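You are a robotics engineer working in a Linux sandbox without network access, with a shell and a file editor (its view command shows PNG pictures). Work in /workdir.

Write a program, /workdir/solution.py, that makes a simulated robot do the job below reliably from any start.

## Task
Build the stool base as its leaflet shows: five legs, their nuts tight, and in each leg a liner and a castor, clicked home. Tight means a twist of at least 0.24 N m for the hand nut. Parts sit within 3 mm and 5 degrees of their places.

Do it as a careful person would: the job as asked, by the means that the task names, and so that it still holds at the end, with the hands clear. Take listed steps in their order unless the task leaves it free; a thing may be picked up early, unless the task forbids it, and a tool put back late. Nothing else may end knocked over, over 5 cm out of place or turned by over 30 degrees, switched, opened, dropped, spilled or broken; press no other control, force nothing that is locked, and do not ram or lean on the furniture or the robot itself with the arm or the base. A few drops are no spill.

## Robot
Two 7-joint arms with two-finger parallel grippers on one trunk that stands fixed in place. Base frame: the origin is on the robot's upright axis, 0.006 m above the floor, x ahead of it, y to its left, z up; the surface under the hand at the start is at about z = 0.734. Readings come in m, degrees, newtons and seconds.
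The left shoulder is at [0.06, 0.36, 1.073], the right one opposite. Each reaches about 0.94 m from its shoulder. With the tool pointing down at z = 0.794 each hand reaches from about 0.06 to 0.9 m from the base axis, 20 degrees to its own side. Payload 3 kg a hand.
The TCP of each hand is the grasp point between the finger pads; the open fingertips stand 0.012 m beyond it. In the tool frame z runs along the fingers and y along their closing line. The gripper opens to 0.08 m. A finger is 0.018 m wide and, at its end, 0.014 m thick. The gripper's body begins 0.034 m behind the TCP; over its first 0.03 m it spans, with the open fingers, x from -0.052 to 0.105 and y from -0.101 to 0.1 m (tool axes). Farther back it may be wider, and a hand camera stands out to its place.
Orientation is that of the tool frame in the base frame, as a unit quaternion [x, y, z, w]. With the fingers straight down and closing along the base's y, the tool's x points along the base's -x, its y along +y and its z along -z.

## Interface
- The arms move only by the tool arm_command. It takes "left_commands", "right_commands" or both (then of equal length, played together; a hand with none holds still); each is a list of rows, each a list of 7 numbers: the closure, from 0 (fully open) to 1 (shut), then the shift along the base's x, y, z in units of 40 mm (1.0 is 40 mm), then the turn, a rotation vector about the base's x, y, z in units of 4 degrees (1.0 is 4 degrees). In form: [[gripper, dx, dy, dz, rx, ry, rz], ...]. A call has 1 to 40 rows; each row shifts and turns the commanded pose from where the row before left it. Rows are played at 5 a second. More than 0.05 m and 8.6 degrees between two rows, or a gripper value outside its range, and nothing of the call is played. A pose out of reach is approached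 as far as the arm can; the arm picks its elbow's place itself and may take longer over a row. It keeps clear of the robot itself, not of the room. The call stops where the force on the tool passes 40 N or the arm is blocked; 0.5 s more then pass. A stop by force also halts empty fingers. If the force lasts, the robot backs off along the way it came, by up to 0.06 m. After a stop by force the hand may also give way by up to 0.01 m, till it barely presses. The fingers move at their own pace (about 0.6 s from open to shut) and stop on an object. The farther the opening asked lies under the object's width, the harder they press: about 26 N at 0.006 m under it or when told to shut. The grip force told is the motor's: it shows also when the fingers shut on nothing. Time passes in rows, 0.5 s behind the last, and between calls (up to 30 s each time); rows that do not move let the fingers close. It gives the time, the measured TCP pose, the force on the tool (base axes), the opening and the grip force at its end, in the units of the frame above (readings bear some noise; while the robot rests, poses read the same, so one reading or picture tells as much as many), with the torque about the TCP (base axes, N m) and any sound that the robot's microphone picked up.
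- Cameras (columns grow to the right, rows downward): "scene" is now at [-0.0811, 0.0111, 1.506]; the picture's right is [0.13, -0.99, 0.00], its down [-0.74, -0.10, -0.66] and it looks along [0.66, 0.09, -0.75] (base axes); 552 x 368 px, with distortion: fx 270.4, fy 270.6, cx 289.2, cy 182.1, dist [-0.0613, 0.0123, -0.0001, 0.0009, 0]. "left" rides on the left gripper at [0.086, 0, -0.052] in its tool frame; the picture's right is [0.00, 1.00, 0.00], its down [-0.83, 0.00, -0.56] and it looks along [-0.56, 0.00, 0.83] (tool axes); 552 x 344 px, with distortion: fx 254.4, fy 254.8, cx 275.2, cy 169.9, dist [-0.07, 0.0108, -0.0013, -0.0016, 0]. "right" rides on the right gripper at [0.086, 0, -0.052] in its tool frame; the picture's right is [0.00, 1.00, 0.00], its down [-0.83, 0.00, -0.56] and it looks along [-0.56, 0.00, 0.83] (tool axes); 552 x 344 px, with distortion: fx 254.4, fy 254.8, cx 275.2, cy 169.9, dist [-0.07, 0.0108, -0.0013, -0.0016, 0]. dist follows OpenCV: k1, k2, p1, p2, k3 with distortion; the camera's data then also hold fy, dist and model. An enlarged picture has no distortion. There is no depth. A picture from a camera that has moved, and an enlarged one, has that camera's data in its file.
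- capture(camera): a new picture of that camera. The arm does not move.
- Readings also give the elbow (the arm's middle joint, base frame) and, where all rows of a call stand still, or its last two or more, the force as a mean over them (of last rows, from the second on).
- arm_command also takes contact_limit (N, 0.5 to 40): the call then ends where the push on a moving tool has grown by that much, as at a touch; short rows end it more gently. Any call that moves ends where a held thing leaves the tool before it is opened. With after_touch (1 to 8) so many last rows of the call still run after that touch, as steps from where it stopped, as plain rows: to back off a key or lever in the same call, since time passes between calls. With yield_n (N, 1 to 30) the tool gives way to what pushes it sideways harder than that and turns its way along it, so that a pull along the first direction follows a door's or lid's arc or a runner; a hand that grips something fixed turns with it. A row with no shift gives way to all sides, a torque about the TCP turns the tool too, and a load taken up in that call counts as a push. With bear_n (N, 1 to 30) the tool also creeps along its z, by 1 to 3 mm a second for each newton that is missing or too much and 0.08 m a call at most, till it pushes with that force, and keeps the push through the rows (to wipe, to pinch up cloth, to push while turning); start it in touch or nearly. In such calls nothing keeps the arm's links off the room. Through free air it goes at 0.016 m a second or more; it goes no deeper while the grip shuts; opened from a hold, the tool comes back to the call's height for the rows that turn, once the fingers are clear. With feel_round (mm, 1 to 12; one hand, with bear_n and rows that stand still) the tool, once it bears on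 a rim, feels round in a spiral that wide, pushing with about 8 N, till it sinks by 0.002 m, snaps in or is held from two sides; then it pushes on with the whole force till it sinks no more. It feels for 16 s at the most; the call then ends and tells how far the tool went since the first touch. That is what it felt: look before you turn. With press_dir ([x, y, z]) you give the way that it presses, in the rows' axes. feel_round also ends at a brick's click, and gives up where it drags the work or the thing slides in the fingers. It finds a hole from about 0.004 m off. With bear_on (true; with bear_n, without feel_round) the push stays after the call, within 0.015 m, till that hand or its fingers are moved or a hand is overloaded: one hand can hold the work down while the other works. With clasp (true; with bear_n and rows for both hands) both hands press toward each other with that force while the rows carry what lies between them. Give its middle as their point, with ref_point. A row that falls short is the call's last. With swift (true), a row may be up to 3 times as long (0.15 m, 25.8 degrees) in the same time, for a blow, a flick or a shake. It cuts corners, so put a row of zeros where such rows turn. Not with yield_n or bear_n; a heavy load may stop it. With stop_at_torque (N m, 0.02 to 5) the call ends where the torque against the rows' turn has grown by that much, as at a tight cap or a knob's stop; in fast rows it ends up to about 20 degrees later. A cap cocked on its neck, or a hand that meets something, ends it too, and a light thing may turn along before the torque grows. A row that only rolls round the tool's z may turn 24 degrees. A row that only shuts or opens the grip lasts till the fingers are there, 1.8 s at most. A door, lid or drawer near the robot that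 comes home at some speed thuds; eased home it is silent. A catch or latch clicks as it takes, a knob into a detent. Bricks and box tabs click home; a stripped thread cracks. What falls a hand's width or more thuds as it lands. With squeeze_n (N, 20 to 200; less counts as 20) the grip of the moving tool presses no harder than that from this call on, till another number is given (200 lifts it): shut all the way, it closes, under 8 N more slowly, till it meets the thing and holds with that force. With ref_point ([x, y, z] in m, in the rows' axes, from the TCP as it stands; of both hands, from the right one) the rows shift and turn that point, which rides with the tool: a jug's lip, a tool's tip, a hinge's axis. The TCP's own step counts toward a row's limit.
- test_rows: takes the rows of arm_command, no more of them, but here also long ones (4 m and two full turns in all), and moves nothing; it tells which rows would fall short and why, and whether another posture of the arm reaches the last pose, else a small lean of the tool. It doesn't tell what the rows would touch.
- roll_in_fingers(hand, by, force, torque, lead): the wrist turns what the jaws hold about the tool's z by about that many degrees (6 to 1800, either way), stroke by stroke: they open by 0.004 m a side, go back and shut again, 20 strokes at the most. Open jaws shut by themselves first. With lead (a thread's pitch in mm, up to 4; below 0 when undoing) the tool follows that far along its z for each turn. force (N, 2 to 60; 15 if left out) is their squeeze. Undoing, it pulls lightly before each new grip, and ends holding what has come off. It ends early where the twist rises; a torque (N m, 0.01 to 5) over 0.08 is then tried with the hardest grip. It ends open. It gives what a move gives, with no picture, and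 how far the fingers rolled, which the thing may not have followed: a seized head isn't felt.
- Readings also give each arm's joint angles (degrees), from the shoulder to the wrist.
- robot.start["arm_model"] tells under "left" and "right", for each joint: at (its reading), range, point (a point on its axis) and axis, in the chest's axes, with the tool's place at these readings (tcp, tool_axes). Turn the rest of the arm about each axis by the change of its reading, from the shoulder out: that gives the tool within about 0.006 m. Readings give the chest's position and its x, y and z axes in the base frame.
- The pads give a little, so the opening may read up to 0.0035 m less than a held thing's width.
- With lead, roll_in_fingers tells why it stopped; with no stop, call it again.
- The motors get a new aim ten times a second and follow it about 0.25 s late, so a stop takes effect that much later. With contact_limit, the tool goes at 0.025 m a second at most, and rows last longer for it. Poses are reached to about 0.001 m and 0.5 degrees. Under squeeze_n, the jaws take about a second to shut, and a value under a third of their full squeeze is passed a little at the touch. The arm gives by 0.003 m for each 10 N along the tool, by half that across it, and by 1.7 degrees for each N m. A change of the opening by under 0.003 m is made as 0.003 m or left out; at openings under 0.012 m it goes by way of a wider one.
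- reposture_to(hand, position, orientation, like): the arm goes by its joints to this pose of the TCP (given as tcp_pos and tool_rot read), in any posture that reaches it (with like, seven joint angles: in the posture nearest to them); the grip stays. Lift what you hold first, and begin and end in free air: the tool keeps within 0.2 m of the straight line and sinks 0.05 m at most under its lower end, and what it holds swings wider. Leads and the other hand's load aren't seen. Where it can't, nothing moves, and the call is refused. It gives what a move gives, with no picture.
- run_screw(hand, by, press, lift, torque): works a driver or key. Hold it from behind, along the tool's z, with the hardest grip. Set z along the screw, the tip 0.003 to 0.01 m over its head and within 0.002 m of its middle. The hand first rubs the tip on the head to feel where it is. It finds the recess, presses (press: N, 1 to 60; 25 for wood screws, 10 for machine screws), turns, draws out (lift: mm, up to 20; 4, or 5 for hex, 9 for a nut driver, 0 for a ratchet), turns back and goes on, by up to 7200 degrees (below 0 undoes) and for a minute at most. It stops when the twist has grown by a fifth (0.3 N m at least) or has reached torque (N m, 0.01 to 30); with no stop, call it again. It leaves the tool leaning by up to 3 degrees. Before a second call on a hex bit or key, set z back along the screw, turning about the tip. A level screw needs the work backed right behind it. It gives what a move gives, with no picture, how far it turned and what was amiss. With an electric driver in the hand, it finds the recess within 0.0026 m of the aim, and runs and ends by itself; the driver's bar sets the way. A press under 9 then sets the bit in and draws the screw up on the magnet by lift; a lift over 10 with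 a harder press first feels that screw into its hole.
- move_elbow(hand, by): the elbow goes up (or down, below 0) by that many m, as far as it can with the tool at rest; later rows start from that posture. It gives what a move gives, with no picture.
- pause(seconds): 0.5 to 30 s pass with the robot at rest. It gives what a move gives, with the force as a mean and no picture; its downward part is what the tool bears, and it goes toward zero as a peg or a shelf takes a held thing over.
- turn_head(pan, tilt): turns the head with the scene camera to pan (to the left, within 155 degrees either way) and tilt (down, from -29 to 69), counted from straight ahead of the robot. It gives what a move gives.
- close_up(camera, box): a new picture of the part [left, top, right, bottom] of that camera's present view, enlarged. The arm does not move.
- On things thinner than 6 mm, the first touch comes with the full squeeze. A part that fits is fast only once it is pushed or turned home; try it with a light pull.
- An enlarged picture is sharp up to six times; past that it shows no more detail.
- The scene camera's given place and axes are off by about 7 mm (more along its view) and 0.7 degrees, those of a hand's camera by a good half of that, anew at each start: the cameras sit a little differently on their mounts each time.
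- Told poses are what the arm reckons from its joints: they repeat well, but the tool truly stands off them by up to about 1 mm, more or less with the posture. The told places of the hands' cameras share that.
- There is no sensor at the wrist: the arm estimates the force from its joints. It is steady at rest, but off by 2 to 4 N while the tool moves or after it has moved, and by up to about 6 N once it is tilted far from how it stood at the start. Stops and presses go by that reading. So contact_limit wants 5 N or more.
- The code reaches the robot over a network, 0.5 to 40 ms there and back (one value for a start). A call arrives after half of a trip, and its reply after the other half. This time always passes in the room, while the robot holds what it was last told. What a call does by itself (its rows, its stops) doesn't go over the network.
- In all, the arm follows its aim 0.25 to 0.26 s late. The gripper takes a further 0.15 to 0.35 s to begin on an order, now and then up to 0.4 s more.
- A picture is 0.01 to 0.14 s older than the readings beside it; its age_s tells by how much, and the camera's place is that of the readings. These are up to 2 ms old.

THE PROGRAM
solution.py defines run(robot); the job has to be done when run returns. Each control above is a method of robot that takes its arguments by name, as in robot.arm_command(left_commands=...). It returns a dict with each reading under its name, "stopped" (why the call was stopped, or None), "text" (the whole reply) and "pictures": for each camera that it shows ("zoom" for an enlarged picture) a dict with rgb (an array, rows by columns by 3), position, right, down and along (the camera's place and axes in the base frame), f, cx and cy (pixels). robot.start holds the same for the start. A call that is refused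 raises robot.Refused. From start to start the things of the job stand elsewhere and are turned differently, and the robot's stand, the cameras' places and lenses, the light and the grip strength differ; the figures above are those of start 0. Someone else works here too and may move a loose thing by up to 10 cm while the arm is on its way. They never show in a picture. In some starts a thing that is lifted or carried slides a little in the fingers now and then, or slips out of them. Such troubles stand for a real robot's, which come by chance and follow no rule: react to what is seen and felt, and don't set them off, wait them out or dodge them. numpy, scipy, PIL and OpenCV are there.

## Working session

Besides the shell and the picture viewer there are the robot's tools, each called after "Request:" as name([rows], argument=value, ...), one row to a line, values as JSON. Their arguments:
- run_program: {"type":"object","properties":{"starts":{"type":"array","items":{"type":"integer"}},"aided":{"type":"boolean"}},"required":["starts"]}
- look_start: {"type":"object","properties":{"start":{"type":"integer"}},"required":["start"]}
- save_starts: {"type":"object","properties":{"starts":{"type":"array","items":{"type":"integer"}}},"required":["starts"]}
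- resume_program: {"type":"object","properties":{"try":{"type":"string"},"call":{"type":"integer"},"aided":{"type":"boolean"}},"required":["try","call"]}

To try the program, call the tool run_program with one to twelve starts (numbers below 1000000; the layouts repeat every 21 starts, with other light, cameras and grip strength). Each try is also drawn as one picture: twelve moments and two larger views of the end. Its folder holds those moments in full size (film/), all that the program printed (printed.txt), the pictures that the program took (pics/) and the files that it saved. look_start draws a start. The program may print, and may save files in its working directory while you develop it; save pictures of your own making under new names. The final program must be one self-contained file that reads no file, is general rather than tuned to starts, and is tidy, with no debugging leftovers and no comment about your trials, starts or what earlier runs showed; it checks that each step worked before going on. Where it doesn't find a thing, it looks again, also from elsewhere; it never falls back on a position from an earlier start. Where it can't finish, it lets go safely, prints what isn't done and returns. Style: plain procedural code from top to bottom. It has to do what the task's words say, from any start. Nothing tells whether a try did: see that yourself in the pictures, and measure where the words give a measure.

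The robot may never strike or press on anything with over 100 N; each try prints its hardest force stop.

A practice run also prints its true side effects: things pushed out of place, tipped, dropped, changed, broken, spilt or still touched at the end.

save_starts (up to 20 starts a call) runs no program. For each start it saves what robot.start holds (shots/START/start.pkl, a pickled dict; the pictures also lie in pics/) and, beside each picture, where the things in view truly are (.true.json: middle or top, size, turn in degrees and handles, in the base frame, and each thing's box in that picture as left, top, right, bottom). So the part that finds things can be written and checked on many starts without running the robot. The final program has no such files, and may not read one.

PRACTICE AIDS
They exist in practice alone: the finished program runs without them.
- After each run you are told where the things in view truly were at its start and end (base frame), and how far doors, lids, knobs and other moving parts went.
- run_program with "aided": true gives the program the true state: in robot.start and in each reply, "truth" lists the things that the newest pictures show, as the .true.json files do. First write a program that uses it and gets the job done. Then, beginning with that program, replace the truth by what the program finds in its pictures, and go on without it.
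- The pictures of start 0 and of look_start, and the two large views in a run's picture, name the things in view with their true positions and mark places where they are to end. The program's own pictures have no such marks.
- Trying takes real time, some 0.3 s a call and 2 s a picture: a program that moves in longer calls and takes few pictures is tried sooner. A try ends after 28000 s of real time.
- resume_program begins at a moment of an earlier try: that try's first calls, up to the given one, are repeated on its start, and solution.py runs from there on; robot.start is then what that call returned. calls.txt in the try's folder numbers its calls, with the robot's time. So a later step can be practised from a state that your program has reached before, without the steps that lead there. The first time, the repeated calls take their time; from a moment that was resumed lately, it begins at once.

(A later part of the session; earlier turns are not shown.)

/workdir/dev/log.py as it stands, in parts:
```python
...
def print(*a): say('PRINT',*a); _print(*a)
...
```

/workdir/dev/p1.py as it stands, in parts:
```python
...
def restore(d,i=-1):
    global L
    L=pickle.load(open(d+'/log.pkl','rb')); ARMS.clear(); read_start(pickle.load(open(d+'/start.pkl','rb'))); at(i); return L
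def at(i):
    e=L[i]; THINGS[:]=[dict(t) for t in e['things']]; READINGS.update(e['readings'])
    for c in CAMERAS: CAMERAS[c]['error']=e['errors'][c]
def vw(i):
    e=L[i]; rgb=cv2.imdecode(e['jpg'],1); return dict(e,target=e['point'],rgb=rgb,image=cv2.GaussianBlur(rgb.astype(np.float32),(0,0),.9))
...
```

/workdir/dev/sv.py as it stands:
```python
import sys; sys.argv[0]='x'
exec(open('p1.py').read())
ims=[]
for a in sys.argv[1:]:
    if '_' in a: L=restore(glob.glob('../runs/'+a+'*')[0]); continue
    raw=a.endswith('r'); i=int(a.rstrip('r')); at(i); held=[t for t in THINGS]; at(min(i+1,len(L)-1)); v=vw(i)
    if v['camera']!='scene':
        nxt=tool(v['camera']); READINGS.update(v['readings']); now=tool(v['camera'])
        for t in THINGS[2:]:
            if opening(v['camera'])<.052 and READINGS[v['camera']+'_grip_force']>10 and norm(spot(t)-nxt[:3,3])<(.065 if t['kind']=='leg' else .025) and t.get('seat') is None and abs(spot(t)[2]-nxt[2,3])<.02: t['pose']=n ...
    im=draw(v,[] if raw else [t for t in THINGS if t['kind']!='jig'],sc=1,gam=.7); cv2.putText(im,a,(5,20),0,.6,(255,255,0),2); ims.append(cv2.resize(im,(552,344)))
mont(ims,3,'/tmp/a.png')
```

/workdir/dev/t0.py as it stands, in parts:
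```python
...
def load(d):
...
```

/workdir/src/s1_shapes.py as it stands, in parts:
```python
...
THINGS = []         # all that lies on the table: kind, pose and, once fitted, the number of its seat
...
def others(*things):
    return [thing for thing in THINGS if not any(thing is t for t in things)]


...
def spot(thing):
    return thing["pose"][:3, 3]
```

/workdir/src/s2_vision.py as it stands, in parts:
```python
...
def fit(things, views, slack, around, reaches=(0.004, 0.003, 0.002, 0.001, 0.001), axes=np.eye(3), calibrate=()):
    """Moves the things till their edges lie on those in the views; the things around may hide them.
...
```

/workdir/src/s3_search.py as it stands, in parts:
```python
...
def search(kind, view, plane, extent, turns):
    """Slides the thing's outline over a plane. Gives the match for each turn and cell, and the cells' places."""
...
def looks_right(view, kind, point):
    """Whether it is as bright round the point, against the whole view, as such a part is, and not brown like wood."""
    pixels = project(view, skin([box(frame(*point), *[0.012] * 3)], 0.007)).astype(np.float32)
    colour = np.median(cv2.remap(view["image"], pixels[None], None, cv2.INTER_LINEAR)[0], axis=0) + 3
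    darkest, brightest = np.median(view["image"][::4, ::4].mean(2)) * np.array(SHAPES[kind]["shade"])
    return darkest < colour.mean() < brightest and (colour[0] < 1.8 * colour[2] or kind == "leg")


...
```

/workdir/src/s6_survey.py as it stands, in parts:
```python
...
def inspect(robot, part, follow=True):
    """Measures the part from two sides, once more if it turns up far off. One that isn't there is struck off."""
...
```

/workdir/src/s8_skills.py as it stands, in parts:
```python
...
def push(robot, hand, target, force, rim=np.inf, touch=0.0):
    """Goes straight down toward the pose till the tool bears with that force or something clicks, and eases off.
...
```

```bash
cd /workdir/runs; for k in liner nut castor leg; do echo == $k; grep -h "inspect v[0-9]* $k" 02[2-7]_*/out.txt | grep -v GONE | sed 's/.*>\([0-9.]*\) .*/\1/' | sort -n | awk '{a[NR]=$1} END{print NR, a[1],a[2],a[3],a[4],a[5],a[6],a[7],a[8],"med",a[int(NR/2)]}'; grep "inspect v[0-9]* $k" 0[12][0-9]_*/out.txt | grep GONE | sed 's/  */ /g; s/out.txt//' | cut -c1-130 | tail -14; done; cd ../dev; python3 sv.py 027_start3016 52 53 54 55 52r 53r
```

```text
== liner
185 0.62 0.62 0.63 0.64 0.65 0.65 0.66 0.68 med 0.85
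026_start1016/:3101.2 #2317 inspect v493 liner [137. -98. 17.] score 0.51>0.33 moved 17 seat None GONE err [-30.2 24.6 -25.7] tilt
026_start1016/:3147.6 #2344 inspect v507 liner [-217. 2. 52.] score 0.00>0.32 moved 3 seat None GONE err [-2.6 3.3 16. ] tilt 171/
026_start1016/:3159.0 #2348 inspect v509 liner [ 309. -399. -20.] score 0.56>0.47 moved 17 seat None GONE err [ 134.5 -269.5 -69.1
026_start1016/:3192.1 #2366 inspect v517 liner [ -37. -125. 19.] score 0.46>0.29 moved 27 seat None GONE err [ 34.9 77.4 -29.5] ti
026_start1016/:3198.6 #2371 inspect v519 liner [ 61. 450. 15.] score 0.45>0.22 moved 41 seat None GONE err [121. 239.3 -27. ] tilt
026_start1016/:3210.8 #2377 inspect v521 liner [ 330. -428. -45.] score 0.49>0.42 moved 55 seat None GONE err [ 156.1 -297.7 -93.8
026_start1016/:3222.5 #2391 inspect v529 liner [-214. 0. 53.] score 0.00>0.50 moved 1 seat 0 GONE err [-0.9 1.1 0.9] tilt 0/0
026_start1016/:3271.4 #2414 inspect v537 liner [119. 378. 10.] score 0.43>0.00 moved 24 seat None GONE err [183.2 174.8 -41.7] til
026_start1016/:3278.6 #2419 inspect v539 liner [205. -8. -0.] score 0.53>0.23 moved 23 seat None GONE err [ 22.7 120.7 -46.7] tilt
026_start1016/:3291.3 #2433 inspect v547 liner [-215. -0. 52.] score 0.00>0.23 moved 1 seat None GONE err [-2.2 2.9 16.1] tilt 163
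026_start1016/:3301.0 #2437 inspect v549 liner [ 320. -429. -31.] score 0.57>0.43 moved 41 seat None GONE err [ 145.4 -298.7 -79.8
026_start1016/:3337.3 #2455 inspect v557 liner [ 208. -279. -21.] score 0.43>0.71 moved 24 seat None GONE err [ 30. -150.4 -64.2] 
027_start3016/: 178.4 #103 inspect v52 liner [-128. 337. 28.] score 0.88>0.60 moved 5 seat None GONE err [-0.1 0.5 -0.4] tilt 0/0
027_start3016/: 182.5 #107 inspect v54 liner [-204. 337. 28.] score 0.88>0.60 moved 3 seat None GONE err [-0.2 0.6 -0.2] tilt 0/0
== nut
396 0.33 0.40 0.41 0.42 0.42 0.43 0.44 0.44 med 0.61
026_start79/: 197.6 #118 inspect v60 nut [-31. 215. 35.] score 0.58>0.32 moved 28 seat None GONE err [ 20.7 -63.3 0.7] tilt 55/0
026_start79/: 843.8 #658 inspect v139 nut [-48. 242. 33.] score 0.64>0.30 moved 37 seat None GONE err [-46.9 -58.1 -0.8] tilt 65/0
027_start1016/: 221.9 #130 inspect v66 nut [-53. 277. 32.] score 0.56>0.39 moved 3 seat None GONE err [-0.2 -0.4 -0.7] tilt 0/0
027_start1016/: 239.8 #146 inspect v74 nut [ -0. -66. 43.] score 0.47>0.31 moved 23 seat None GONE err [ 57.2 -341.7 10. ] tilt 48
027_start1016/:1129.7 #891 inspect v172 nut [ 62. 203. -5.] score 0.52>0.02 moved 27 seat None GONE err [115.6 -72.7 -37.1] tilt 7
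027_start1016/:1138.4 #896 inspect v174 nut [345. 608. 14.] score 0.62>0.37 moved 26 seat None GONE err [393.4 335.8 -19. ] tilt 6
027_start1016/:1154.3 #906 inspect v178 nut [-14. 33. 97.] score 0.53>0.34 moved 45 seat None GONE err [ 3.4 -18.6 42.5] tilt 85/0
027_start1016/:1327.2 #1032 inspect v201 nut [-63. 64. 76.] score 0.46>0.24 moved 22 seat None GONE err [-46.4 12.1 21.1] tilt 58/
027_start1016/:1334.7 #1036 inspect v203 nut [-66. 219. 16.] score 0.59>0.23 moved 18 seat None GONE err [-12.7 -58.1 -16.1] tilt 
027_start1016/:1339.0 #1040 inspect v205 nut [45. 32. 54.] score 0.49>0.52 moved 23 seat 3 GONE err [-0.2 -0.1 -0.7] tilt 0/0
027_start1016/:1344.0 #1044 inspect v207 nut [-307. -234. 10.] score 0.54>0.32 moved 21 seat None GONE err [-286. -289.2 -44.8] ti
027_start1016/:1348.4 #1048 inspect v209 nut [-276. -352. 5.] score 0.55>0.29 moved 20 seat None GONE err [-253.9 -406.8 -49.6] ti
027_start3013/: 212.9 #124 inspect v62 nut [-293. -57. -4.] score 0.68>0.30 moved 4 seat None GONE err [ -53.6 -343.2 -37.8] tilt 
027_start79/: 201.7 #118 inspect v60 nut [-64. 238. 39.] score 0.57>0.27 moved 16 seat None GONE err [-12. -39.5 5.3] tilt 53/0
== castor
276 0.43 0.47 0.49 0.49 0.49 0.50 0.50 0.50 med 0.62
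026_start1016/: 159.4 #97 inspect v50 castor [179. 140. 46.] score 0.39>0.09 moved 19 seat None GONE err [290.2 -81.6 17.4] tilt 6
026_start1016/: 165.9 #101 inspect v52 castor [-118. -284. 48.] score 0.40>0.18 moved 42 seat None GONE err [ 8.7 -515.2 24.4] til
026_start1016/: 262.1 #159 inspect v80 castor [-51. 597. 2.] score 0.29>0.19 moved 24 seat None GONE err [ 72.1 200.7 -34.7] tilt 
026_start1016/: 271.2 #163 inspect v82 castor [295. 538. -14.] score 0.26>0.22 moved 53 seat None GONE err [399.7 135.6 -49.2] til
026_start1016/: 282.6 #169 inspect v84 castor [ -54. -280. 73.] score 0.25>0.20 moved 30 seat None GONE err [ 73.6 -509.7 49.3] ti
026_start1016/: 506.6 #368 inspect v115 castor [ 76. 507. 1.] score 0.31>0.21 moved 38 seat None GONE err [200.2 112.6 -38.9] tilt
026_start1016/: 522.3 #375 inspect v117 castor [ 217. -462. 53.] score 0.29>0.17 moved 24 seat None GONE err [ 355.6 -673.1 20.4] 
026_start1016/: 528.5 #379 inspect v119 castor [-5. -2. 34.] score 0.26>0.24 moved 42 seat None GONE err [ 130.9 -219.8 7.6] tilt 
026_start1016/: 543.1 #386 inspect v121 castor [186. 149. 93.] score 0.26>0.19 moved 29 seat None GONE err [313.5 -72. 62.9] tilt 
026_start1016/: 549.2 #390 inspect v123 castor [-30. -2. 36.] score 0.26>0.18 moved 27 seat None GONE err [ 92.2 -205.3 8.3] tilt 
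027_start1016/: 139.8 #85 inspect v44 castor [ -98. -315. 48.] score 0.47>0.22 moved 34 seat None GONE err [ 27.8 -544. 21. ] tilt
027_start1016/: 146.5 #89 inspect v46 castor [117. 322. 54.] score 0.34>0.18 moved 32 seat None GONE err [231.4 -85.8 7.8] tilt 69
027_start1016/: 154.9 #93 inspect v48 castor [ -69. -333. 60.] score 0.42>0.21 moved 31 seat None GONE err [ 66. -551.8 27.3] tilt
027_start1016/: 166.2 #98 inspect v50 castor [ 63. 507. 7.] score 0.31>0.18 moved 37 seat None GONE err [189.3 112.3 -32.1] tilt 1
== leg
234 0.50 0.52 0.52 0.53 0.53 0.55 0.55 0.55 med 0.64
019_start45/:1974.3 #1720 inspect v495 leg [-124. -7. 45.] score 0.43>0.29 moved 29 seat None GONE err [ 9.6 -7.2 8.2] tilt 5/0
020_start63/: 408.1 #350 inspect v108 leg [-37. 97. 33.] score 0.00>0.08 moved 32 seat None GONE err [-142. 29.8 -4.2] tilt 23/0
020_start63/: 415.1 #354 inspect v110 leg [ -66. -359. 8.] score 0.72>0.24 moved 18 seat None GONE err [-1.1 2.5 -5. ] tilt 12/0
020_start69/: 358.8 #292 inspect v99 leg [-201. -221. 12.] score 0.57>0.31 moved 23 seat None GONE err [ -5.8 -33.8 -1.3] tilt 8/0
021_start75/: 389.2 #308 inspect v95 leg [ -73. -343. 12.] score 0.62>0.38 moved 23 seat None GONE err [ 60.6 -21.6 -0.3] tilt 0/0
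021_start75/: 397.3 #312 inspect v97 leg [110. -79. 37.] score 0.65>0.37 moved 26 seat 2 GONE err [-0.1 -1. 1.4] tilt 0/0
021_start82/: 259.0 #184 inspect v79 leg [-120. -322. 6.] score 0.59>0.19 moved 43 seat None GONE err [ 5.8 -38.2 -6.4] tilt 25/0
024_start1016/: 400.3 #299 inspect v101 leg [-115. -383. 12.] score 0.52>0.27 moved 29 seat None GONE err [-54.4 -44.3 0.2] tilt 0
024_start2160/: 502.5 #404 inspect v97 leg [-226. -345. 6.] score 0.65>0.17 moved 7 seat None GONE err [-92.5 23.7 -7. ] tilt 61/0
024_start2160/: 512.3 #415 inspect v105 leg [-146. 26. 27.] score 0.00>0.08 moved 30 seat None GONE err [ -95.8 -109. -10.7] tilt 
024_start2160/: 520.4 #419 inspect v107 leg [-38. 126. 42.] score 0.62>0.26 moved 20 seat None GONE err [ 3.2 -0.8 5.1] tilt 0/0
024_start2160/: 525.0 #423 inspect v109 leg [110. 78. 38.] score 0.70>0.55 moved 25 seat 3 GONE err [0.7 0. 0.3] tilt 6/0
026_start3001/: 227.1 #145 inspect v73 leg [-110. -335. 12.] score 0.71>0.20 moved 37 seat None GONE err [-43.8 28.1 0.5] tilt 0/0
027_start3013/: 455.6 #306 inspect v92 leg [-118. -386. 13.] score 0.65>0.29 moved 30 seat None GONE err [-41.1 -26.5 -0.2] tilt 0
```

View /tmp/a.png

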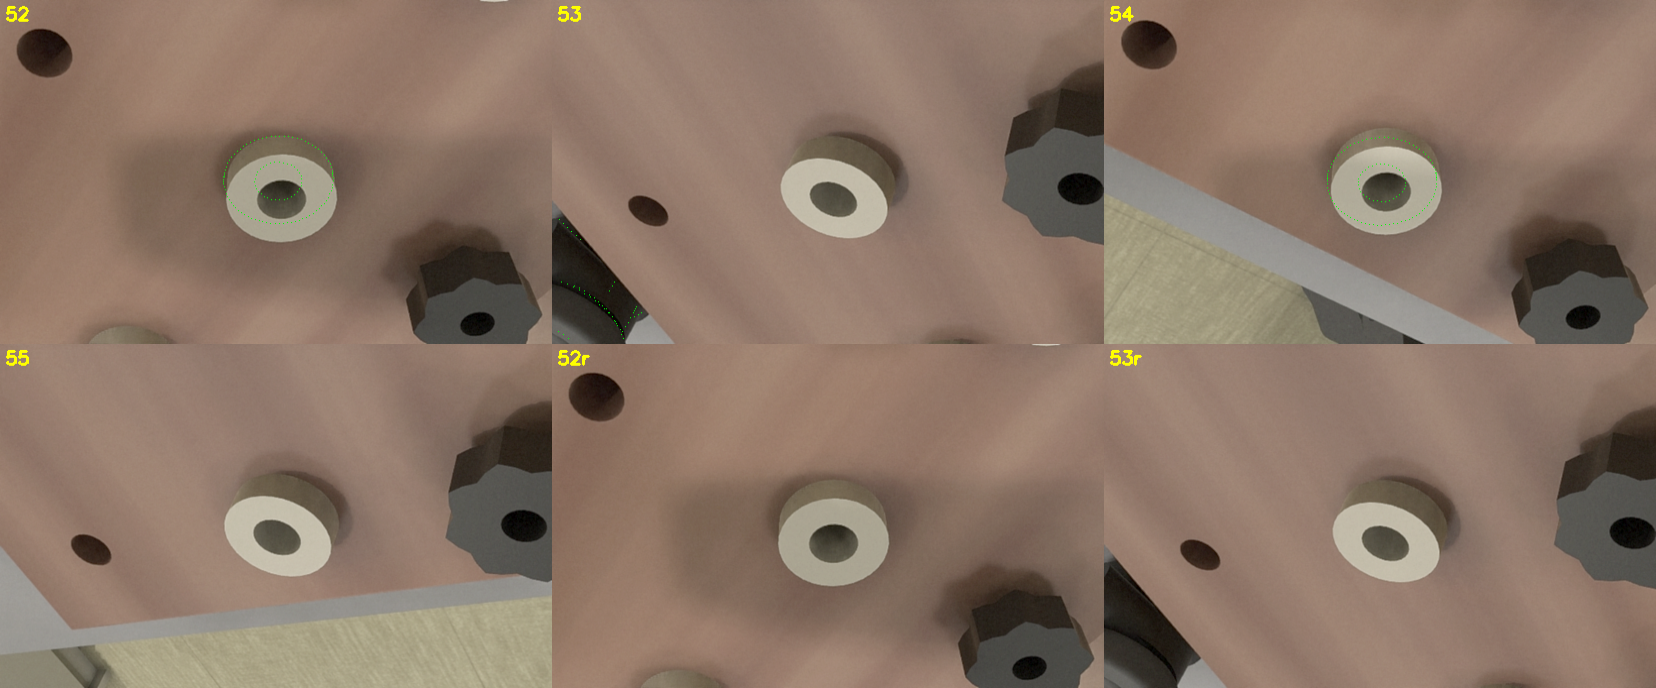

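```bash
cd /workdir/dev; cat > i1.py <<'E'
import sys,re; A=sys.argv[1:]; sys.argv=['x']
exec(open('p1.py').read())
for d in sorted(sum((glob.glob('../runs/'+a+'*') for a in A),[])):
    todo=[]
    for l in open(d+'/out.txt'):
        m=re.search(r'inspect v(\d+) (\w+) .*score ([\d.]+)>([\d.]+) moved (\d+)',l)
        if m and ('GONE' in l and float(m[4])>.2 or float(m[4])<dict(nut=.46,liner=.68,castor=.5,leg=.53)[m[2]]): todo.append((int(m[1]),m[2],float(m[4]),'GONE' in l,l))
    if not todo: continue
    L=restore(d)
    for i,kind,sc,gone,l in todo[:16]:
        at(i); V=[vw(i),vw(i+1)]; it=iter(V)
        part=min([t for t in THINGS if t['kind']==kind],key=lambda t:norm(spot(t)-L[i]['point']))
        def look_closely(*a): return next(it)
        inspect(None,part,False)
        S=[]
        for v in V:
            g=dict(part); fit([g],[v],(0.0005,0.0005,0.0005,.3,.3,.3),others(part),(0.0015,0.001)); S.append(g['score'])
        print(d[8:],i,kind,'GONE' if gone else 'real',sc,'%.2f'%part['score'],'single %.2f %.2f mean %.2f'%(*S,np.mean(S)),[bool(looks_right(v,kind,spot(part))) for v in V],l.split('err')[-1][:22].strip(),flush=True)
E
(timeout 560 python3 i1.py 026 > /tmp/i1a.txt 2>&1 &); timeout 560 python3 i1.py 027 > /tmp/i1b.txt 2>&1; sleep 10; cat /tmp/i1[ab].txt | sort -k3,4 -k11,11n | sed 's/_start//; s/True/T/g; s/False/F/g; s/  */ /g' | cut -c1-100
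```

```text
0261016 50 castor GONE 0.09 0.09 single 0.03 0.14 mean 0.08 [T, T] [290.2 -81.6 17.4] t
0261016 123 castor GONE 0.18 0.18 single 0.27 0.07 mean 0.17 [T, T] [ 92.2 -205.3 8.3
0261016 44 castor GONE 0.16 0.16 single 0.06 0.27 mean 0.17 [F, T] [ 46.2 -478.4 23.8
0261016 117 castor GONE 0.17 0.17 single 0.35 0.02 mean 0.18 [T, T] [ 355.6 -673.1 20.4
0261016 52 castor GONE 0.18 0.18 single 0.31 0.04 mean 0.18 [T, T] [ 8.7 -515.2 24.4
0261016 80 castor GONE 0.19 0.19 single 0.19 0.17 mean 0.18 [F, F] [ 72.1 200.7 -34.7] t
0271016 46 castor GONE 0.18 0.18 single 0.31 0.04 mean 0.18 [T, T] [231.4 -85.8 7.8] t
0271016 50 castor GONE 0.18 0.18 single 0.05 0.31 mean 0.18 [T, T] [189.3 112.3 -32.1] t
0261016 115 castor GONE 0.21 0.21 single 0.04 0.36 mean 0.20 [T, T] [200.2 112.6 -38.9] t
0261016 121 castor GONE 0.19 0.19 single 0.34 0.06 mean 0.20 [T, F] [313.5 -72. 62.9] t
0261016 46 castor GONE 0.2 0.20 single 0.07 0.33 mean 0.20 [T, F] [242.7 -78.1 16.8] t
0261016 84 castor GONE 0.2 0.20 single 0.33 0.06 mean 0.20 [F, F] [ 73.6 -509.7 49.3
0261016 48 castor GONE 0.23 0.23 single 0.09 0.35 mean 0.22 [T, T] [233.2 73.1 -9.7] t
0261016 82 castor GONE 0.22 0.22 single 0.20 0.24 mean 0.22 [T, F] [399.7 135.6 -49.2] t
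0271016 48 castor GONE 0.21 0.21 single 0.06 0.37 mean 0.22 [F, T] [ 66. -551.8 27.3
0261016 119 castor GONE 0.24 0.24 single 0.08 0.40 mean 0.24 [T, T] [ 130.9 -219.8 7.6
0271016 44 castor GONE 0.22 0.22 single 0.14 0.34 mean 0.24 [T, T] [ 27.8 -544. 21.
0273018 40 castor real 0.49 0.49 single 0.55 0.46 mean 0.51 [T, T] [ 0.8 -0.1 -0.4] tilt
0261016 38 castor real 0.49 0.49 single 0.56 0.52 mean 0.54 [T, T] [152.4 3.1 -0.2] t
0273013 92 leg GONE 0.29 0.29 single 0.33 0.28 mean 0.30 [T, T] [-41.1 -26.5 -0.2] t
0273016 34 leg real 0.52 0.52 single 0.63 0.52 mean 0.58 [T, T] [-0. -0.3 -0.9] tilt
0261016 321 liner GONE 0.32 0.32 single 0.35 0.30 mean 0.33 [F, F] [-1.2 1.2 16.6] tilt
0273016 52 liner GONE 0.6 0.60 single 0.87 0.83 mean 0.85 [T, T] [-0.1 0.5 -0.4] tilt
0273016 54 liner GONE 0.6 0.60 single 0.88 0.84 mean 0.86 [T, T] [-0.2 0.6 -0.2] tilt
0271016 62 liner real 0.65 0.65 single 0.87 0.86 mean 0.86 [T, T] [-1.1 0.4 1.1] tilt
0271016 172 nut GONE 0.02 0.02 single 0.02 0.02 mean 0.02 [F, F] [115.6 -72.7 -37.1] t
0271016 203 nut GONE 0.23 0.23 single 0.13 0.31 mean 0.22 [F, F] [-12.7 -58.1 -16.1] t
0271016 201 nut GONE 0.24 0.24 single 0.44 0.05 mean 0.24 [F, F] [-46.4 12.1 21.1] t
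0261003 60 nut GONE 0.27 0.27 single 0.46 0.10 mean 0.28 [F, T] [ 32.3 -34.1 5.2] t
0262123 62 nut GONE 0.29 0.29 single 0.04 0.51 mean 0.28 [F, F] [ 107.7 -328.7 23.5
02779 60 nut GONE 0.27 0.27 single 0.05 0.51 mean 0.28 [F, F] [-12. -39.5 5.3] t
0271016 209 nut GONE 0.29 0.29 single 0.55 0.07 mean 0.31 [F, F] [-253.9 -406.8 -49.6
0273013 62 nut GONE 0.3 0.30 single 0.10 0.53 mean 0.31 [F, T] [ -53.6 -343.2 -37.8
0271016 178 nut GONE 0.34 0.34 single 0.10 0.55 mean 0.32 [T, F] [ 3.4 -18.6 42.5] t
0271016 74 nut GONE 0.31 0.31 single 0.02 0.62 mean 0.32 [F, F] [ 57.2 -341.7 10.
0271016 207 nut GONE 0.32 0.32 single 0.06 0.62 mean 0.34 [F, F] [-286. -289.2 -44.8
0271016 174 nut GONE 0.37 0.37 single 0.15 0.63 mean 0.39 [T, T] [393.4 335.8 -19. ] t
0271016 205 nut GONE 0.52 0.52 single 0.50 0.53 mean 0.52 [T, F] [-0.2 -0.1 -0.7] tilt
0271016 66 nut GONE 0.39 0.39 single 0.66 0.71 mean 0.68 [T, T] [-0.2 -0.4 -0.7] tilt
0261003 198 nut real 0.45 0.45 single 0.41 0.46 mean 0.44 [T, T] [ 0.2 0. -0.5] tilt
0271003 167 nut real 0.44 0.44 single 0.42 0.46 mean 0.44 [T, T] [ 0.5 -0. -0.9] tilt
0261016 205 nut real 0.4 0.40 single 0.53 0.64 mean 0.58 [T, T] [ -0.3 -104.5 -1.2
02779 56 nut real 0.45 0.45 single 0.64 0.55 mean 0.60 [T, T] [-0. -0. -0.2] tilt
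```

```bash
cd /workdir/dev; sed -n '1427,1431p' ../runs/027_start3013/calls.txt | cut -c1-420; cat > q.py <<'E'
import glob,re,pickle,numpy as np
np.set_printoptions(precision=1,suppress=True,linewidth=200)
P=pickle.load(open('../runs/027_start3013/push.pkl','rb')); print(P[20][-5:])
P=pickle.load(open('../runs/027_start3015/push.pkl','rb')); print(P[18][-5:])
for d in sorted(glob.glob('../runs/02[467]_*')):
    try: P=pickle.load(open(d+'/push.pkl','rb'))
    except: continue
    kind=None; F=[]; C=[]
    for l in open(d+'/out.txt'):
        m=re.search(r'PLAN \w+ \d (\w+).*-> (\w+)',l)
        if m: kind=m[1] if m[2]!='None' else None
        m=re.search(r'push p(\d+)',l)
        if m:
            A=P[int(m[1])]; 
            if kind=='liner' and A[0,-1]>5:
                s=(A[:,2]>0.5)&(A[:,2]<6); F.append(A[s,8].max() if s.any() else -1)
            if kind=='castor': C.append(A[:,8].max())
    print(d[8:],np.round(F),np.round(C))
E
python3 q.py
```

```text
1427 1866.1 s arm_command
1428 1866.8 s arm_command
1429 1867.6 s arm_command
1430 1869.0 s arm_command
1431 1870.5 s arm_command
[[ 0.   0.7  0.3  0.1 -0.2 -0.  -0.3  1.4 25.2 -0.1  0.3 -0.1  0. ]
 [-0.1  0.6  0.3  0.1 -0.2 -0.   1.1  1.1 28.7 -0.1  0.3 -0.1  0. ]
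 [ 0.   0.6  0.3  0.1 -0.1 -0.   2.7  3.8 29.9 -0.1  0.3 -0.1  0. ]
 [ 0.   0.6  0.3  0.2 -0.  -0.   1.7  0.4 32.8 -0.1  0.3 -0.1  0. ]
 [-0.2  0.2  0.6  0.2 -0.  -0.   1.1  1.  -0.4 -0.1  0.2  0.   0. ]]
[[ 0.2  0.3 -0.5  0.  -0.1  0.   0.4  0.8 26.3 -0.3  0.4 -0.1  0. ]
 [ 0.1  0.3 -0.5  0.1 -0.1  0.   1.9  0.8 29.3 -0.3  0.4 -0.   0. ]
 [ 0.1  0.3 -0.5  0.1 -0.1  0.   1.2  0.4 30.9 -0.3  0.4 -0.1  0. ]
 [ 0.1  0.3 -0.5  0.2 -0.2  0.   3.6  2.9 31.8 -0.3  0.5 -0.1  0. ]
 [ 0.1  0.2 -0.2  0.  -0.   0.   1.5 -0.2  1.1 -0.2  0.1 -0.1  9.9]]
024_start1002 [17. 17. 16. 21. 15.] [19. 18. 22. 18. 26.]
024_start1003 [20. 18. 17. 13. 30.] [16. 20. 24. 21. 20.]
024_start1014 [17. 17. 16. 17. 19.] [17. 16. 23. 18. 20.]
024_start1016 [22. 15.  8. 10. 19.] [20. 18. 23. 20.]
024_start1018 [18. 16. 18. 17. 18.] [16. 22. 14. 26. 19.]
024_start2107 [14. 17. 21. 13. -2.] [19. 21. 20. 18. 18.]
024_start2117 [15. 17. 14. 14. 21.] [18. 20. 22. 17. 18.]
024_start2118 [15. 18. 20. 15. 16.] [18. 22. 27. 18. 21.]
024_start2123 [17. 16. 15. 21.  0.] [17. 21. 21. 20. 22.]
024_start2126 [-1. -1. -1. -1.  7. -1. 21. 12. 19. 18.] [25. 20. 17. 19. 23.]
024_start2141 [18. 16. 18. 13. 13.] [20. 21. 25. 22.]
024_start2160 [16. 13.  9. -1. 20. 18.] [16. 20. 26. 16. 16.]
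026_start1003 [14. 19. 17. 17. 16.] [18. 19. 20. 20. 20.]
026_start1016 [16.  7. 16. 20. 13.] [20. 19. 16. 17. 21.]
026_start2123 [15. 20. 18. 20. 19.] [19. 20. 22. 22.  8. 17.]
026_start2126 [29. 22. 21. 14. 17.] [18. 22. 19. 24. 20.]
026_start2141 [17. 18. 19. 28. 14.] [22. 17. 22. 22. 18.]
026_start2160 [16. 13. 18. 20. 20.] [17. 17. 24. 15. 18.]
026_start3001 [22. 14. 13. 17. 17.] [24. 17. 20. 18. 19.]
026_start3002 [ 0. 20. 18. 17. 15.] [17. 19. 20. 22. 21.]
026_start3004 [14. 14. 20. 23. 14.] [19. 16. 21. 18. 17.]
026_start3008 [ 1. 19. 13. 18. 14.] [23. 17. 23. 24. 19.]
026_start3012 [22. 17. 19. 19. 17.] [18. 19. 20. 16. 19.]
026_start79 [28. 16.  7. 22. 17.] [17. 20. 22. 18.]
027_start1003 [21. 18. 14. 10. 14.] [17. 21. 19. 26. 17.]
027_start1016 [19. 19. 16. 21. 15.] [22. 20. 20. 20. 18.]
027_start2141 [18. 15. 19. 12. -0.] [18. 20. 18. 21. 19.]
027_start3001 [-1. 21. 16. 12. 18. 16.] [19. 21. 19. 16. 19.]
027_start3013 [18. 14.  0. 22.  1.] [17. 17. 14. 20. 17.]
027_start3014 [19. 20. 17. 19. 26.] [19. 22. 16. 17. 21.]
027_start3015 [17. 18. 17. 14. 16.] [16. 17. 18. 17. 15.]
027_start3016 [] []
027_start3017 [27. 19. 20. 17. 19.] [23. 22. 20. 19. 20.]
027_start3018 [18. 19. 17. 22. 17.] [18. 20. 22. 20. 17.]
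027_start3020 [] []
027_start79 [30. 17. 23. 19. 18.] [16. 21. 20. 17. 15.]
```

```bash
cd /workdir/dev; python3 fin.py 027; ./o 027_start3018 | grep -B32 -A12 "could not be set" | cut -c1-190
```

```text
027_start1003 hub None hub-jig [-0.4 -0.9  0.3]
   leg [ 0.3 -0.9  0. ] [-0.5 -2.3  0. ] [-0.9 -0.3  0. ] [-0.3 -0.3  0. ] [0.5 0.1 0. ]
   nut [-0.6  2.1] - - [0.5 2.1] [0.  2.1]
   liner [ 0.4 -1.3  0.7] [ 0.1 -2.8  0.6] [-1.  -1.3  0.6] [-1.  -1.8  0.6] [-0.1  0.1  0.7]
   castor [1.2 0. ] - [1.1 0. ] - [1.2 0. ]
027_start1016 hub None hub-jig [-0.2  0.5  0.1]
   leg [-1.7  1.3  0. ] [1.  0.9 0. ] [-0.2 -0.8  0. ] [-0.2 -1.4  0. ] [-2.4 -0.7  0. ]
   nut [1.5 2.2] - - [-1.4  2.2] [-0.1  2.2]
   liner [-0.7  1.1  0.6] [0.7 0.4 0.7] [ 0.8 -1.3  0.7] [-0.2 -1.4  0.7] [-2.4 -1.6  0.7]
   castor [1.1 0. ] - - [1.2 0. ] [1.2 0. ]
027_start2141 hub None hub-jig [-0.2  0.3 -0.7]
   leg [0.  0.6 0. ] [-0.6  0.1  0. ] [-1.7 -0.1  0. ] [-1.4 -0.5  0. ] [-1.   0.4  0. ]
   nut [-0.   1.4] [-0.2  1.4] - - [0.4 1.4]
   liner [0.5 2.2 1. ] [0.2 0.8 0.9] [-1.4 -0.2  0.8] [ 0.  -0.2  0.8] [-0.8 -0.4  0.9]
   castor [1.5 0. ] [1.4 0. ] - [1.3 0. ] -
027_start3001 hub None hub-jig [-0.3 -0.5 -0.2]
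   leg [ 0.4 -0.3  0. ] [-0.6 -1.9  0. ] [-1.2 -0.7  0. ] [-1.5  0.6  0. ] [-0.1  0.8  0. ]
   nut [-0.4 -0.2] - [ 0.2 -0.3] [ 0.6 -0.2] [ 0.2 -0.2]
   liner [ 0.5 -0.1 -0.7] [-0.6 -2.2 -0.7] [-1.4 -0.2 -0.8] [-1.4 -0.1 -0.8] [ 0.9  0.8 -0.7]
   castor [-0.2  0. ] - [-0.3  0. ] - [-0.2  0. ]
027_start3013 hub None hub-jig [-0.8 -0.1 -0.2]
   leg [-0.4 -1.   0. ] [ 0.3 -0.8  0. ] [-0.6  0.2  0. ] [-0.3 -1.7  0. ] [-1.4 -1.4  0. ]
   nut [-0.4  2.2] - [-0.3  2.2] - [-0.2  2.2]
   liner [-0.1 -1.8  0.8] [ 0.4 -1.6  0.7] [-0.3 -0.1  0.7] [-0.1 -3.2  0.7] [-0.3 -2.9  0.7]
   castor - [1.3 0. ] [1.2 0. ] [1.2 0. ] -
027_start3014 hub None hub-jig [-0.3 -0.5 -0.1]
   leg [0.4 0.4 0. ] [-0.5 -1.2  0. ] [0.4 0.6 0. ] [-0.6 -0.6  0. ] [-0.3 -0.3  0. ]
   nut [0.1 1.4] [-0.3  1.4] [-0.1  1.4] - -
   liner [0.7 0.7 0.9] [ 0.  -2.8  1. ] [ 0.3 -0.1  0.9] [-0.5 -1.1  0.9] [-0.1 -0.4  0.9]
   castor [0.4 0. ] - [0.4 0. ] [0.4 0. ] -
027_start3015 hub None hub-jig [-0.5 -0.6  0.1]
   leg [-1.1 -0.5  0. ] [-1.5 -0.4  0. ] [-0.7  0.9  0. ] [-0.2 -0.8  0. ] [0.3 0.3 0. ]
   nut [-0.2  2. ] [0.2 2. ] [1.  1.9] - -
   liner [-0.6  0.1  0.5] [-0.9  0.4  0.4] [-0.5  2.2  0.4] [ 0.5 -0.8  0.4] [0.5 0.7 0.5]
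   castor [1. 0.] - [0.9 0. ] - [1. 0.]
027_start3017 hub None hub-jig [ 0.6  0.3 -0.4]
   leg [-0.1  1.2  0. ] [0.8 0.4 0. ] [-0.8  2.   0. ] [-1.   1.6  0. ] [-0.8  0.3  0. ]
   nut [1.  1.9] - [-0.2  1.9] [0.8 1.9] -
   liner [1.2 1.6 0.4] [1.2 2.3 0.4] [0.1 2.8 0.4] [-0.1  3.6  0.4] [-0.6  0.6  0.4]
   castor [0.9 0. ] [0.9 0. ] [0.9 0. ] - -
027_start3018 hub None hub-jig [ 0.1  0.5 -0.3]
   leg [-0.3  1.5  0. ] [ 0.4 -0.3  0. ] [ 0.2 -2.5  0. ] [-2.5  0.6  0. ] [-1.6  1.2  0. ]
   nut [0.9 1. ] - [-1.  1.] [-0.2  1. ] -
   liner [ 0.1  2.  -0.4] [ 1.2  0.4 -0.4] [ 0.1 -4.  -0.5] [-2.5  0.7 -0.5] [-1.4  0.3 -0.4]
   castor - [0. 0.] [0. 0.] - [0. 0.]
027_start79 hub None hub-jig [-0.5 -0.2  0. ]
   leg [-0.6 -1.5  0. ] [-0.8 -1.6  0. ] [-0.5 -0.   0. ] [ 0.1 -0.6  0. ] [-0.4  0.1  0. ]
   nut [-0.6  1.7] - - [-0.3  1.7] [-0.4  1.7]
   liner [-0.6 -1.4  0.2] [ 0.2 -2.6  0.2] [0.1 0.1 0.2] [ 0.  -0.9  0.2] [-0.   0.3  0.2]
   castor [0.7 0. ] - [0.7 0. ] [0.7 0. ] -
{'stool leg', 'hand nut', 'socket liner', 'new castor'}
#275 sight v85 0.62 n250 [-0.1 -1.1 -0.2 0.1]
#277 hold v86 0.61 n97 [0.7 -0.2 -0.9 0.1 -0.4 0] open 0.0319 err [-0.2 -0.5 1.1] tilt 0/0
#278 sight v87 0.58 n472 [0 -0.1 -0.1 0]
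#315 push p3 short 1.6 from [-0.7 -0.4] end [0 -1.1 1.6 0.3 -0.2 -0.2] F [1 0.8 6.3] open 31.9 23:5 23:5 2:4 2:6
#319 confirm v88 leg True 0.67 [-0.2 -0.1 -0.6 -0.5 -0.2 -0.5] err [-0.1 0.5 0.8] tilt 1/0
#319 DONE leg 4 wall 870
#319 PLAN leg 1 leg [5 -363 13] right cost 1.6 grip [-32 0 5] 32 0 lean 20 cam+0.3 -> 1 lean 20 cam+0.3 3s
#322 confirm v89 leg True 0.72 [0.2 0.7 0.3 0 0 -0.1] err [0.5 -0.1 0.8] tilt 0/0
#333 carry 237 mm 4 s [-0.8 0.4 0 -0.2 0.1 0]
#334 hold v90 0.48 n96 [-0.7 0.3 -2.1 0.3 -4.1 -0.4] open 0.0319 err [0.2 -1 1.7] tilt 4/0
#335 sight v91 0.62 n299 [-0.3 0.3 0 0.1]
#337 hold v92 0.46 n98 [0 -0.3 0 -0.1 -0.3 0] open 0.0319 err [0.4 -0.6 2.6] tilt 0/4
#338 sight v93 0.62 n595 [0.1 0 0 0.1]
#388 push p4 short 12.4 from [-0.2 0.2] end [-1.2 -0.5 12.4 -0.1 0 -0.1] F [2.1 1.1 6.2] open 31.9 19:6 19:5 19:5 19:5 19:5 18:5 13:3 13:5 13:6 13:6 13:6 13:6 13:6 13:6 13:5 13:7 13:8 13:8 1
#390 carry 8 mm 1 s [0.1 -0.1 0.3 -0.1 -0.1 -0.1]
#391 hold v94 0.52 n92 [-1 0.1 -0.5 0.6 0.4 0.3] open 0.0319 err [-0.1 -2 3.3] tilt 1/5
#392 sight v95 0.61 n347 [0 -0.1 -0.1 0.2]
#394 hold v96 0.53 n94 [-0.4 -0.5 1.4 -0.8 1.4 0] open 0.0319 err [-0.7 -2.5 1.2] tilt 2/5
#395 sight v97 0.60 n658 [0.1 0 0 0]
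#445 push p5 short 13.6 from [0.2 0] end [-1 -2.2 13.6 -0.1 -0.2 -0.2] F [6.5 3.8 3.5] open 31.9 34:4 33:5 33:3 19:4 19:5 17:4 17:5 18:6 18:5 14:4 14:4 14:5 14:5 14:5 14:3 14:6 14:6 14:5 14:
#447 carry 9 mm 1 s [-0.4 0 -0.2 0.1 -0.3 -0.2]
#448 hold v98 0.55 n92 [0 0.6 -0.5 0.3 1.1 -0.3] open 0.0319 err [-0.6 -3.1 2.9] tilt 1/5
#449 sight v99 0.61 n342 [-0.1 -0.1 0 0]
#451 hold v100 0.55 n92 [0 -0.2 -0.2 -0.2 0 0] open 0.0319 err [0 -2.2 2.5] tilt 0/5
#452 sight v101 0.61 n634 [-0.1 0 0 0]
#516 push p6 short 17.2 from [0 0.5] end [-2 -2.2 17.2 0.3 -0.3 0] F [4.4 3.2 4.7] open 31.9 34:3 33:4 33:4 33:4 33:5 33:5 33:4 32:4 32:4 31:4 31:4 31:4 30:3 30:3 30:5 30:4 29:4 29:4 29:4 29
#518 carry 9 mm 1 s [-0.4 -0.8 0.5 0 0.1 0]
#519 hold v102 0.52 n92 [-0.4 0.1 0.6 -0.2 2.4 -0.3] open 0.0319 err [-0.3 -3 3.5] tilt 2/7
#520 sight v103 0.62 n320 [-0.1 0.1 0.1 0]
#522 hold v104 0.54 n93 [-0.1 0.3 0.4 0 0.3 0.2] open 0.0319 err [-0.2 -3 3.2] tilt 1/5
#523 sight v105 0.62 n596 [-0.1 -0.1 -0.1 -0.1]
#572 push p7 short 28.1 from [0.1 -0.5] end [-3.2 0.4 28.1 -0.2 -0.1 0.2] F [0.9 1.1 5.7] open 31.9 34:3 34:4 34:4 34:4 34:4 34:4 34:4 33:4 33:4 33:4 33:4 33:3 32:6 32:5 31:4 31:3 31:4 31:5 
#573 PRINT leg 2: the leg could not be set in place
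#577 carry 168 mm 10 s [1.5 0.3 0 0.1 0 -0.1]
#578 hold v106 0.61 n103 [2.5 -0.7 6.2 -0.9 11.9 0.1] open 0.0319 err [0 0 1.9] tilt 12/12
#580 carry 109 mm 3 s [2.1 0.2 -0.9 0 0.1 0.2]
#581 hold v107 0.63 n100 [0.2 0.5 1 0.9 1.1 0.1] open 0.0319 err [-0.3 -0.1 0.9] tilt 1/1
#589 push p8 short 2.1 from [-0.1 0.1] end [-0.4 0.2 2.1 0 0 0.2] F [-2.5 0.1 7.4] open 31.9 2:4 2:7
#593 confirm v108 leg True 0.58 [-0.8 0.7 0.1 0 0.1 0.2] err [-1.9 -0.2 2] tilt 0/0
#597 inspect v109 leg [-188 -234 13] 0.63>0.66 moved 3 seat None err [1 -0.1 0.4] tilt 0/0
#604 PLAN leg 1 leg [-188 -234 13] left cost 1.9 grip [-29 0 4] 32 0 lean 10 cam-0.2 -> 1 lean 10 cam-0.2 3s
#608 confirm v117 leg True 0.61 [0.8 0.4 0.1 0 0 -0.2] err [1.8 0.3 0.4] tilt 0/0
#621 carry 228 mm 8 s [0.3 0.4 0.4 0 -0.1 0.3]
#622 hold v118 0.62 n88 [-0.3 -0.1 -0.7 0.7 0.6 0] open 0.0319 err [0 0.3 0.7] tilt 1/0
#623 sight v119 0.39 n48 [0.7 0.6 0 -0.1]
```

```bash
cd /workdir/dev; cat fin.py; ./o 027_start1016 "PLAN nut|PRINT|inspect|STOP|TEXT" | sed -n '/#8[0-9][0-9] PLAN/,/PLAN nut 0/p' | cut -c1-150; grep -c "skew v" ../runs/027*/out.txt; grep -h "TRAVEL\|NUDGE\|REFUSED" ../runs/027*/out.txt | cut -c1-170 | head -20
```

```text
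import sys; A=sys.argv[1:]; sys.argv=['x']
exec(open('p1.py').read())
import re
KN={'stool leg':'leg','hand nut':'nut','socket liner':'liner','new castor':'castor'}
np.set_printoptions(precision=1)
for d in sorted(sum((glob.glob('../runs/'+a+'*') for a in A),[])):
    txt=open(d+'/out.txt').read()
    if 'is built' not in txt: continue
    restore(d); H=the('hub')['pose']; last={}; names=set()
    done={(k,int(s)):int(c) for c,k,s in re.findall(r'#(\d+) DONE (\w+) (\d)',txt)}
    for e in L[:-1]:
        for t in e['truth'] or []:
            k=KN.get(t['name']); names.add(t['name'])
            if not k: 
                if 'hub' in t['name']: last['hub']=t
                continue
            for s in range(5):
                p=apply(inv(H@SPOKES[s]),t['centre'])-dict(leg=(.135,0,.036),nut=(.055,0,.0535),liner=(.215,0,.044),castor=(.215,0,.0735))[k]
                if norm(p)<.02 and e['call']>=done[('nut' if k=='leg' else k,s)]: last[k,s]=np.r_[p*1000,t['tilt']]
    print(d[8:],'hub',last.get('hub',{}).get('turn'),'hub-jig',tw(inv(the('jig')['pose'])@H)[[0,1,5]])
    for k,cols in (('leg',[0,1,3]),('nut',[1,2]),('liner',[0,1,2]),('castor',[2,3])):
        print('  ',k,*[last[k,s][cols] if (k,s) in last else '-' for s in range(5)])
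print(names)
#868 PLAN nut 1 nut [51 181 8] left cost 1.2 grip [-1 -1 7] 30 0 lean 10 cam+0.2 -> 1 lean 10 cam+0.2 0s
#880 PRINT nut 2: the fingers did not get the nut
#891 inspect v172 nut [62 203 -5] 0.52>0.02 moved 27 seat None GONE err [115.6 -72.7 -37.1] tilt 79/0
#896 inspect v174 nut [345 608 14] 0.62>0.37 moved 26 seat None GONE err [393.4 335.8 -19] tilt 67/0
#902 inspect v176 nut [-43 58 81] 0.56>0.46 moved 22 seat None err [-26 6.4 26.5] tilt 64/0
#906 inspect v178 nut [-14 33 97] 0.53>0.34 moved 45 seat None GONE err [3.4 -18.6 42.5] tilt 85/0
#910 inspect v180 nut [132 166 8] 0.51>0.68 moved 3 seat None err [85.6 136 -46.5] tilt 0/0
#910 PLAN nut 1 nut [132 166 8] left cost 1.3 grip [1 -1 8] 30 0 lean 20 cam+0.3 -> 1 lean 20 cam+0.3 1s
#1014 inspect v189 nut [-17 -53 54] 0.43>0.65 moved 1 seat 1 err [1.6 -104.6 -0.7] tilt 0/0
#1018 PLAN nut 0 nut [-43 58 81] left cost 1.3 grip [1 0 8] 30 0 lean 34 cam-0.5 slant 6 -> 0 lean 30 cam+0.5 0s
../runs/027_start1003/out.txt:5
../runs/027_start1016/out.txt:5
../runs/027_start2141/out.txt:6
../runs/027_start3001/out.txt:5
../runs/027_start3013/out.txt:5
../runs/027_start3014/out.txt:5
../runs/027_start3015/out.txt:6
../runs/027_start3016/out.txt:0
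../runs/027_start3017/out.txt:6
../runs/027_start3018/out.txt:5
../runs/027_start3020/out.txt:0
../runs/027_start79/out.txt:7
```

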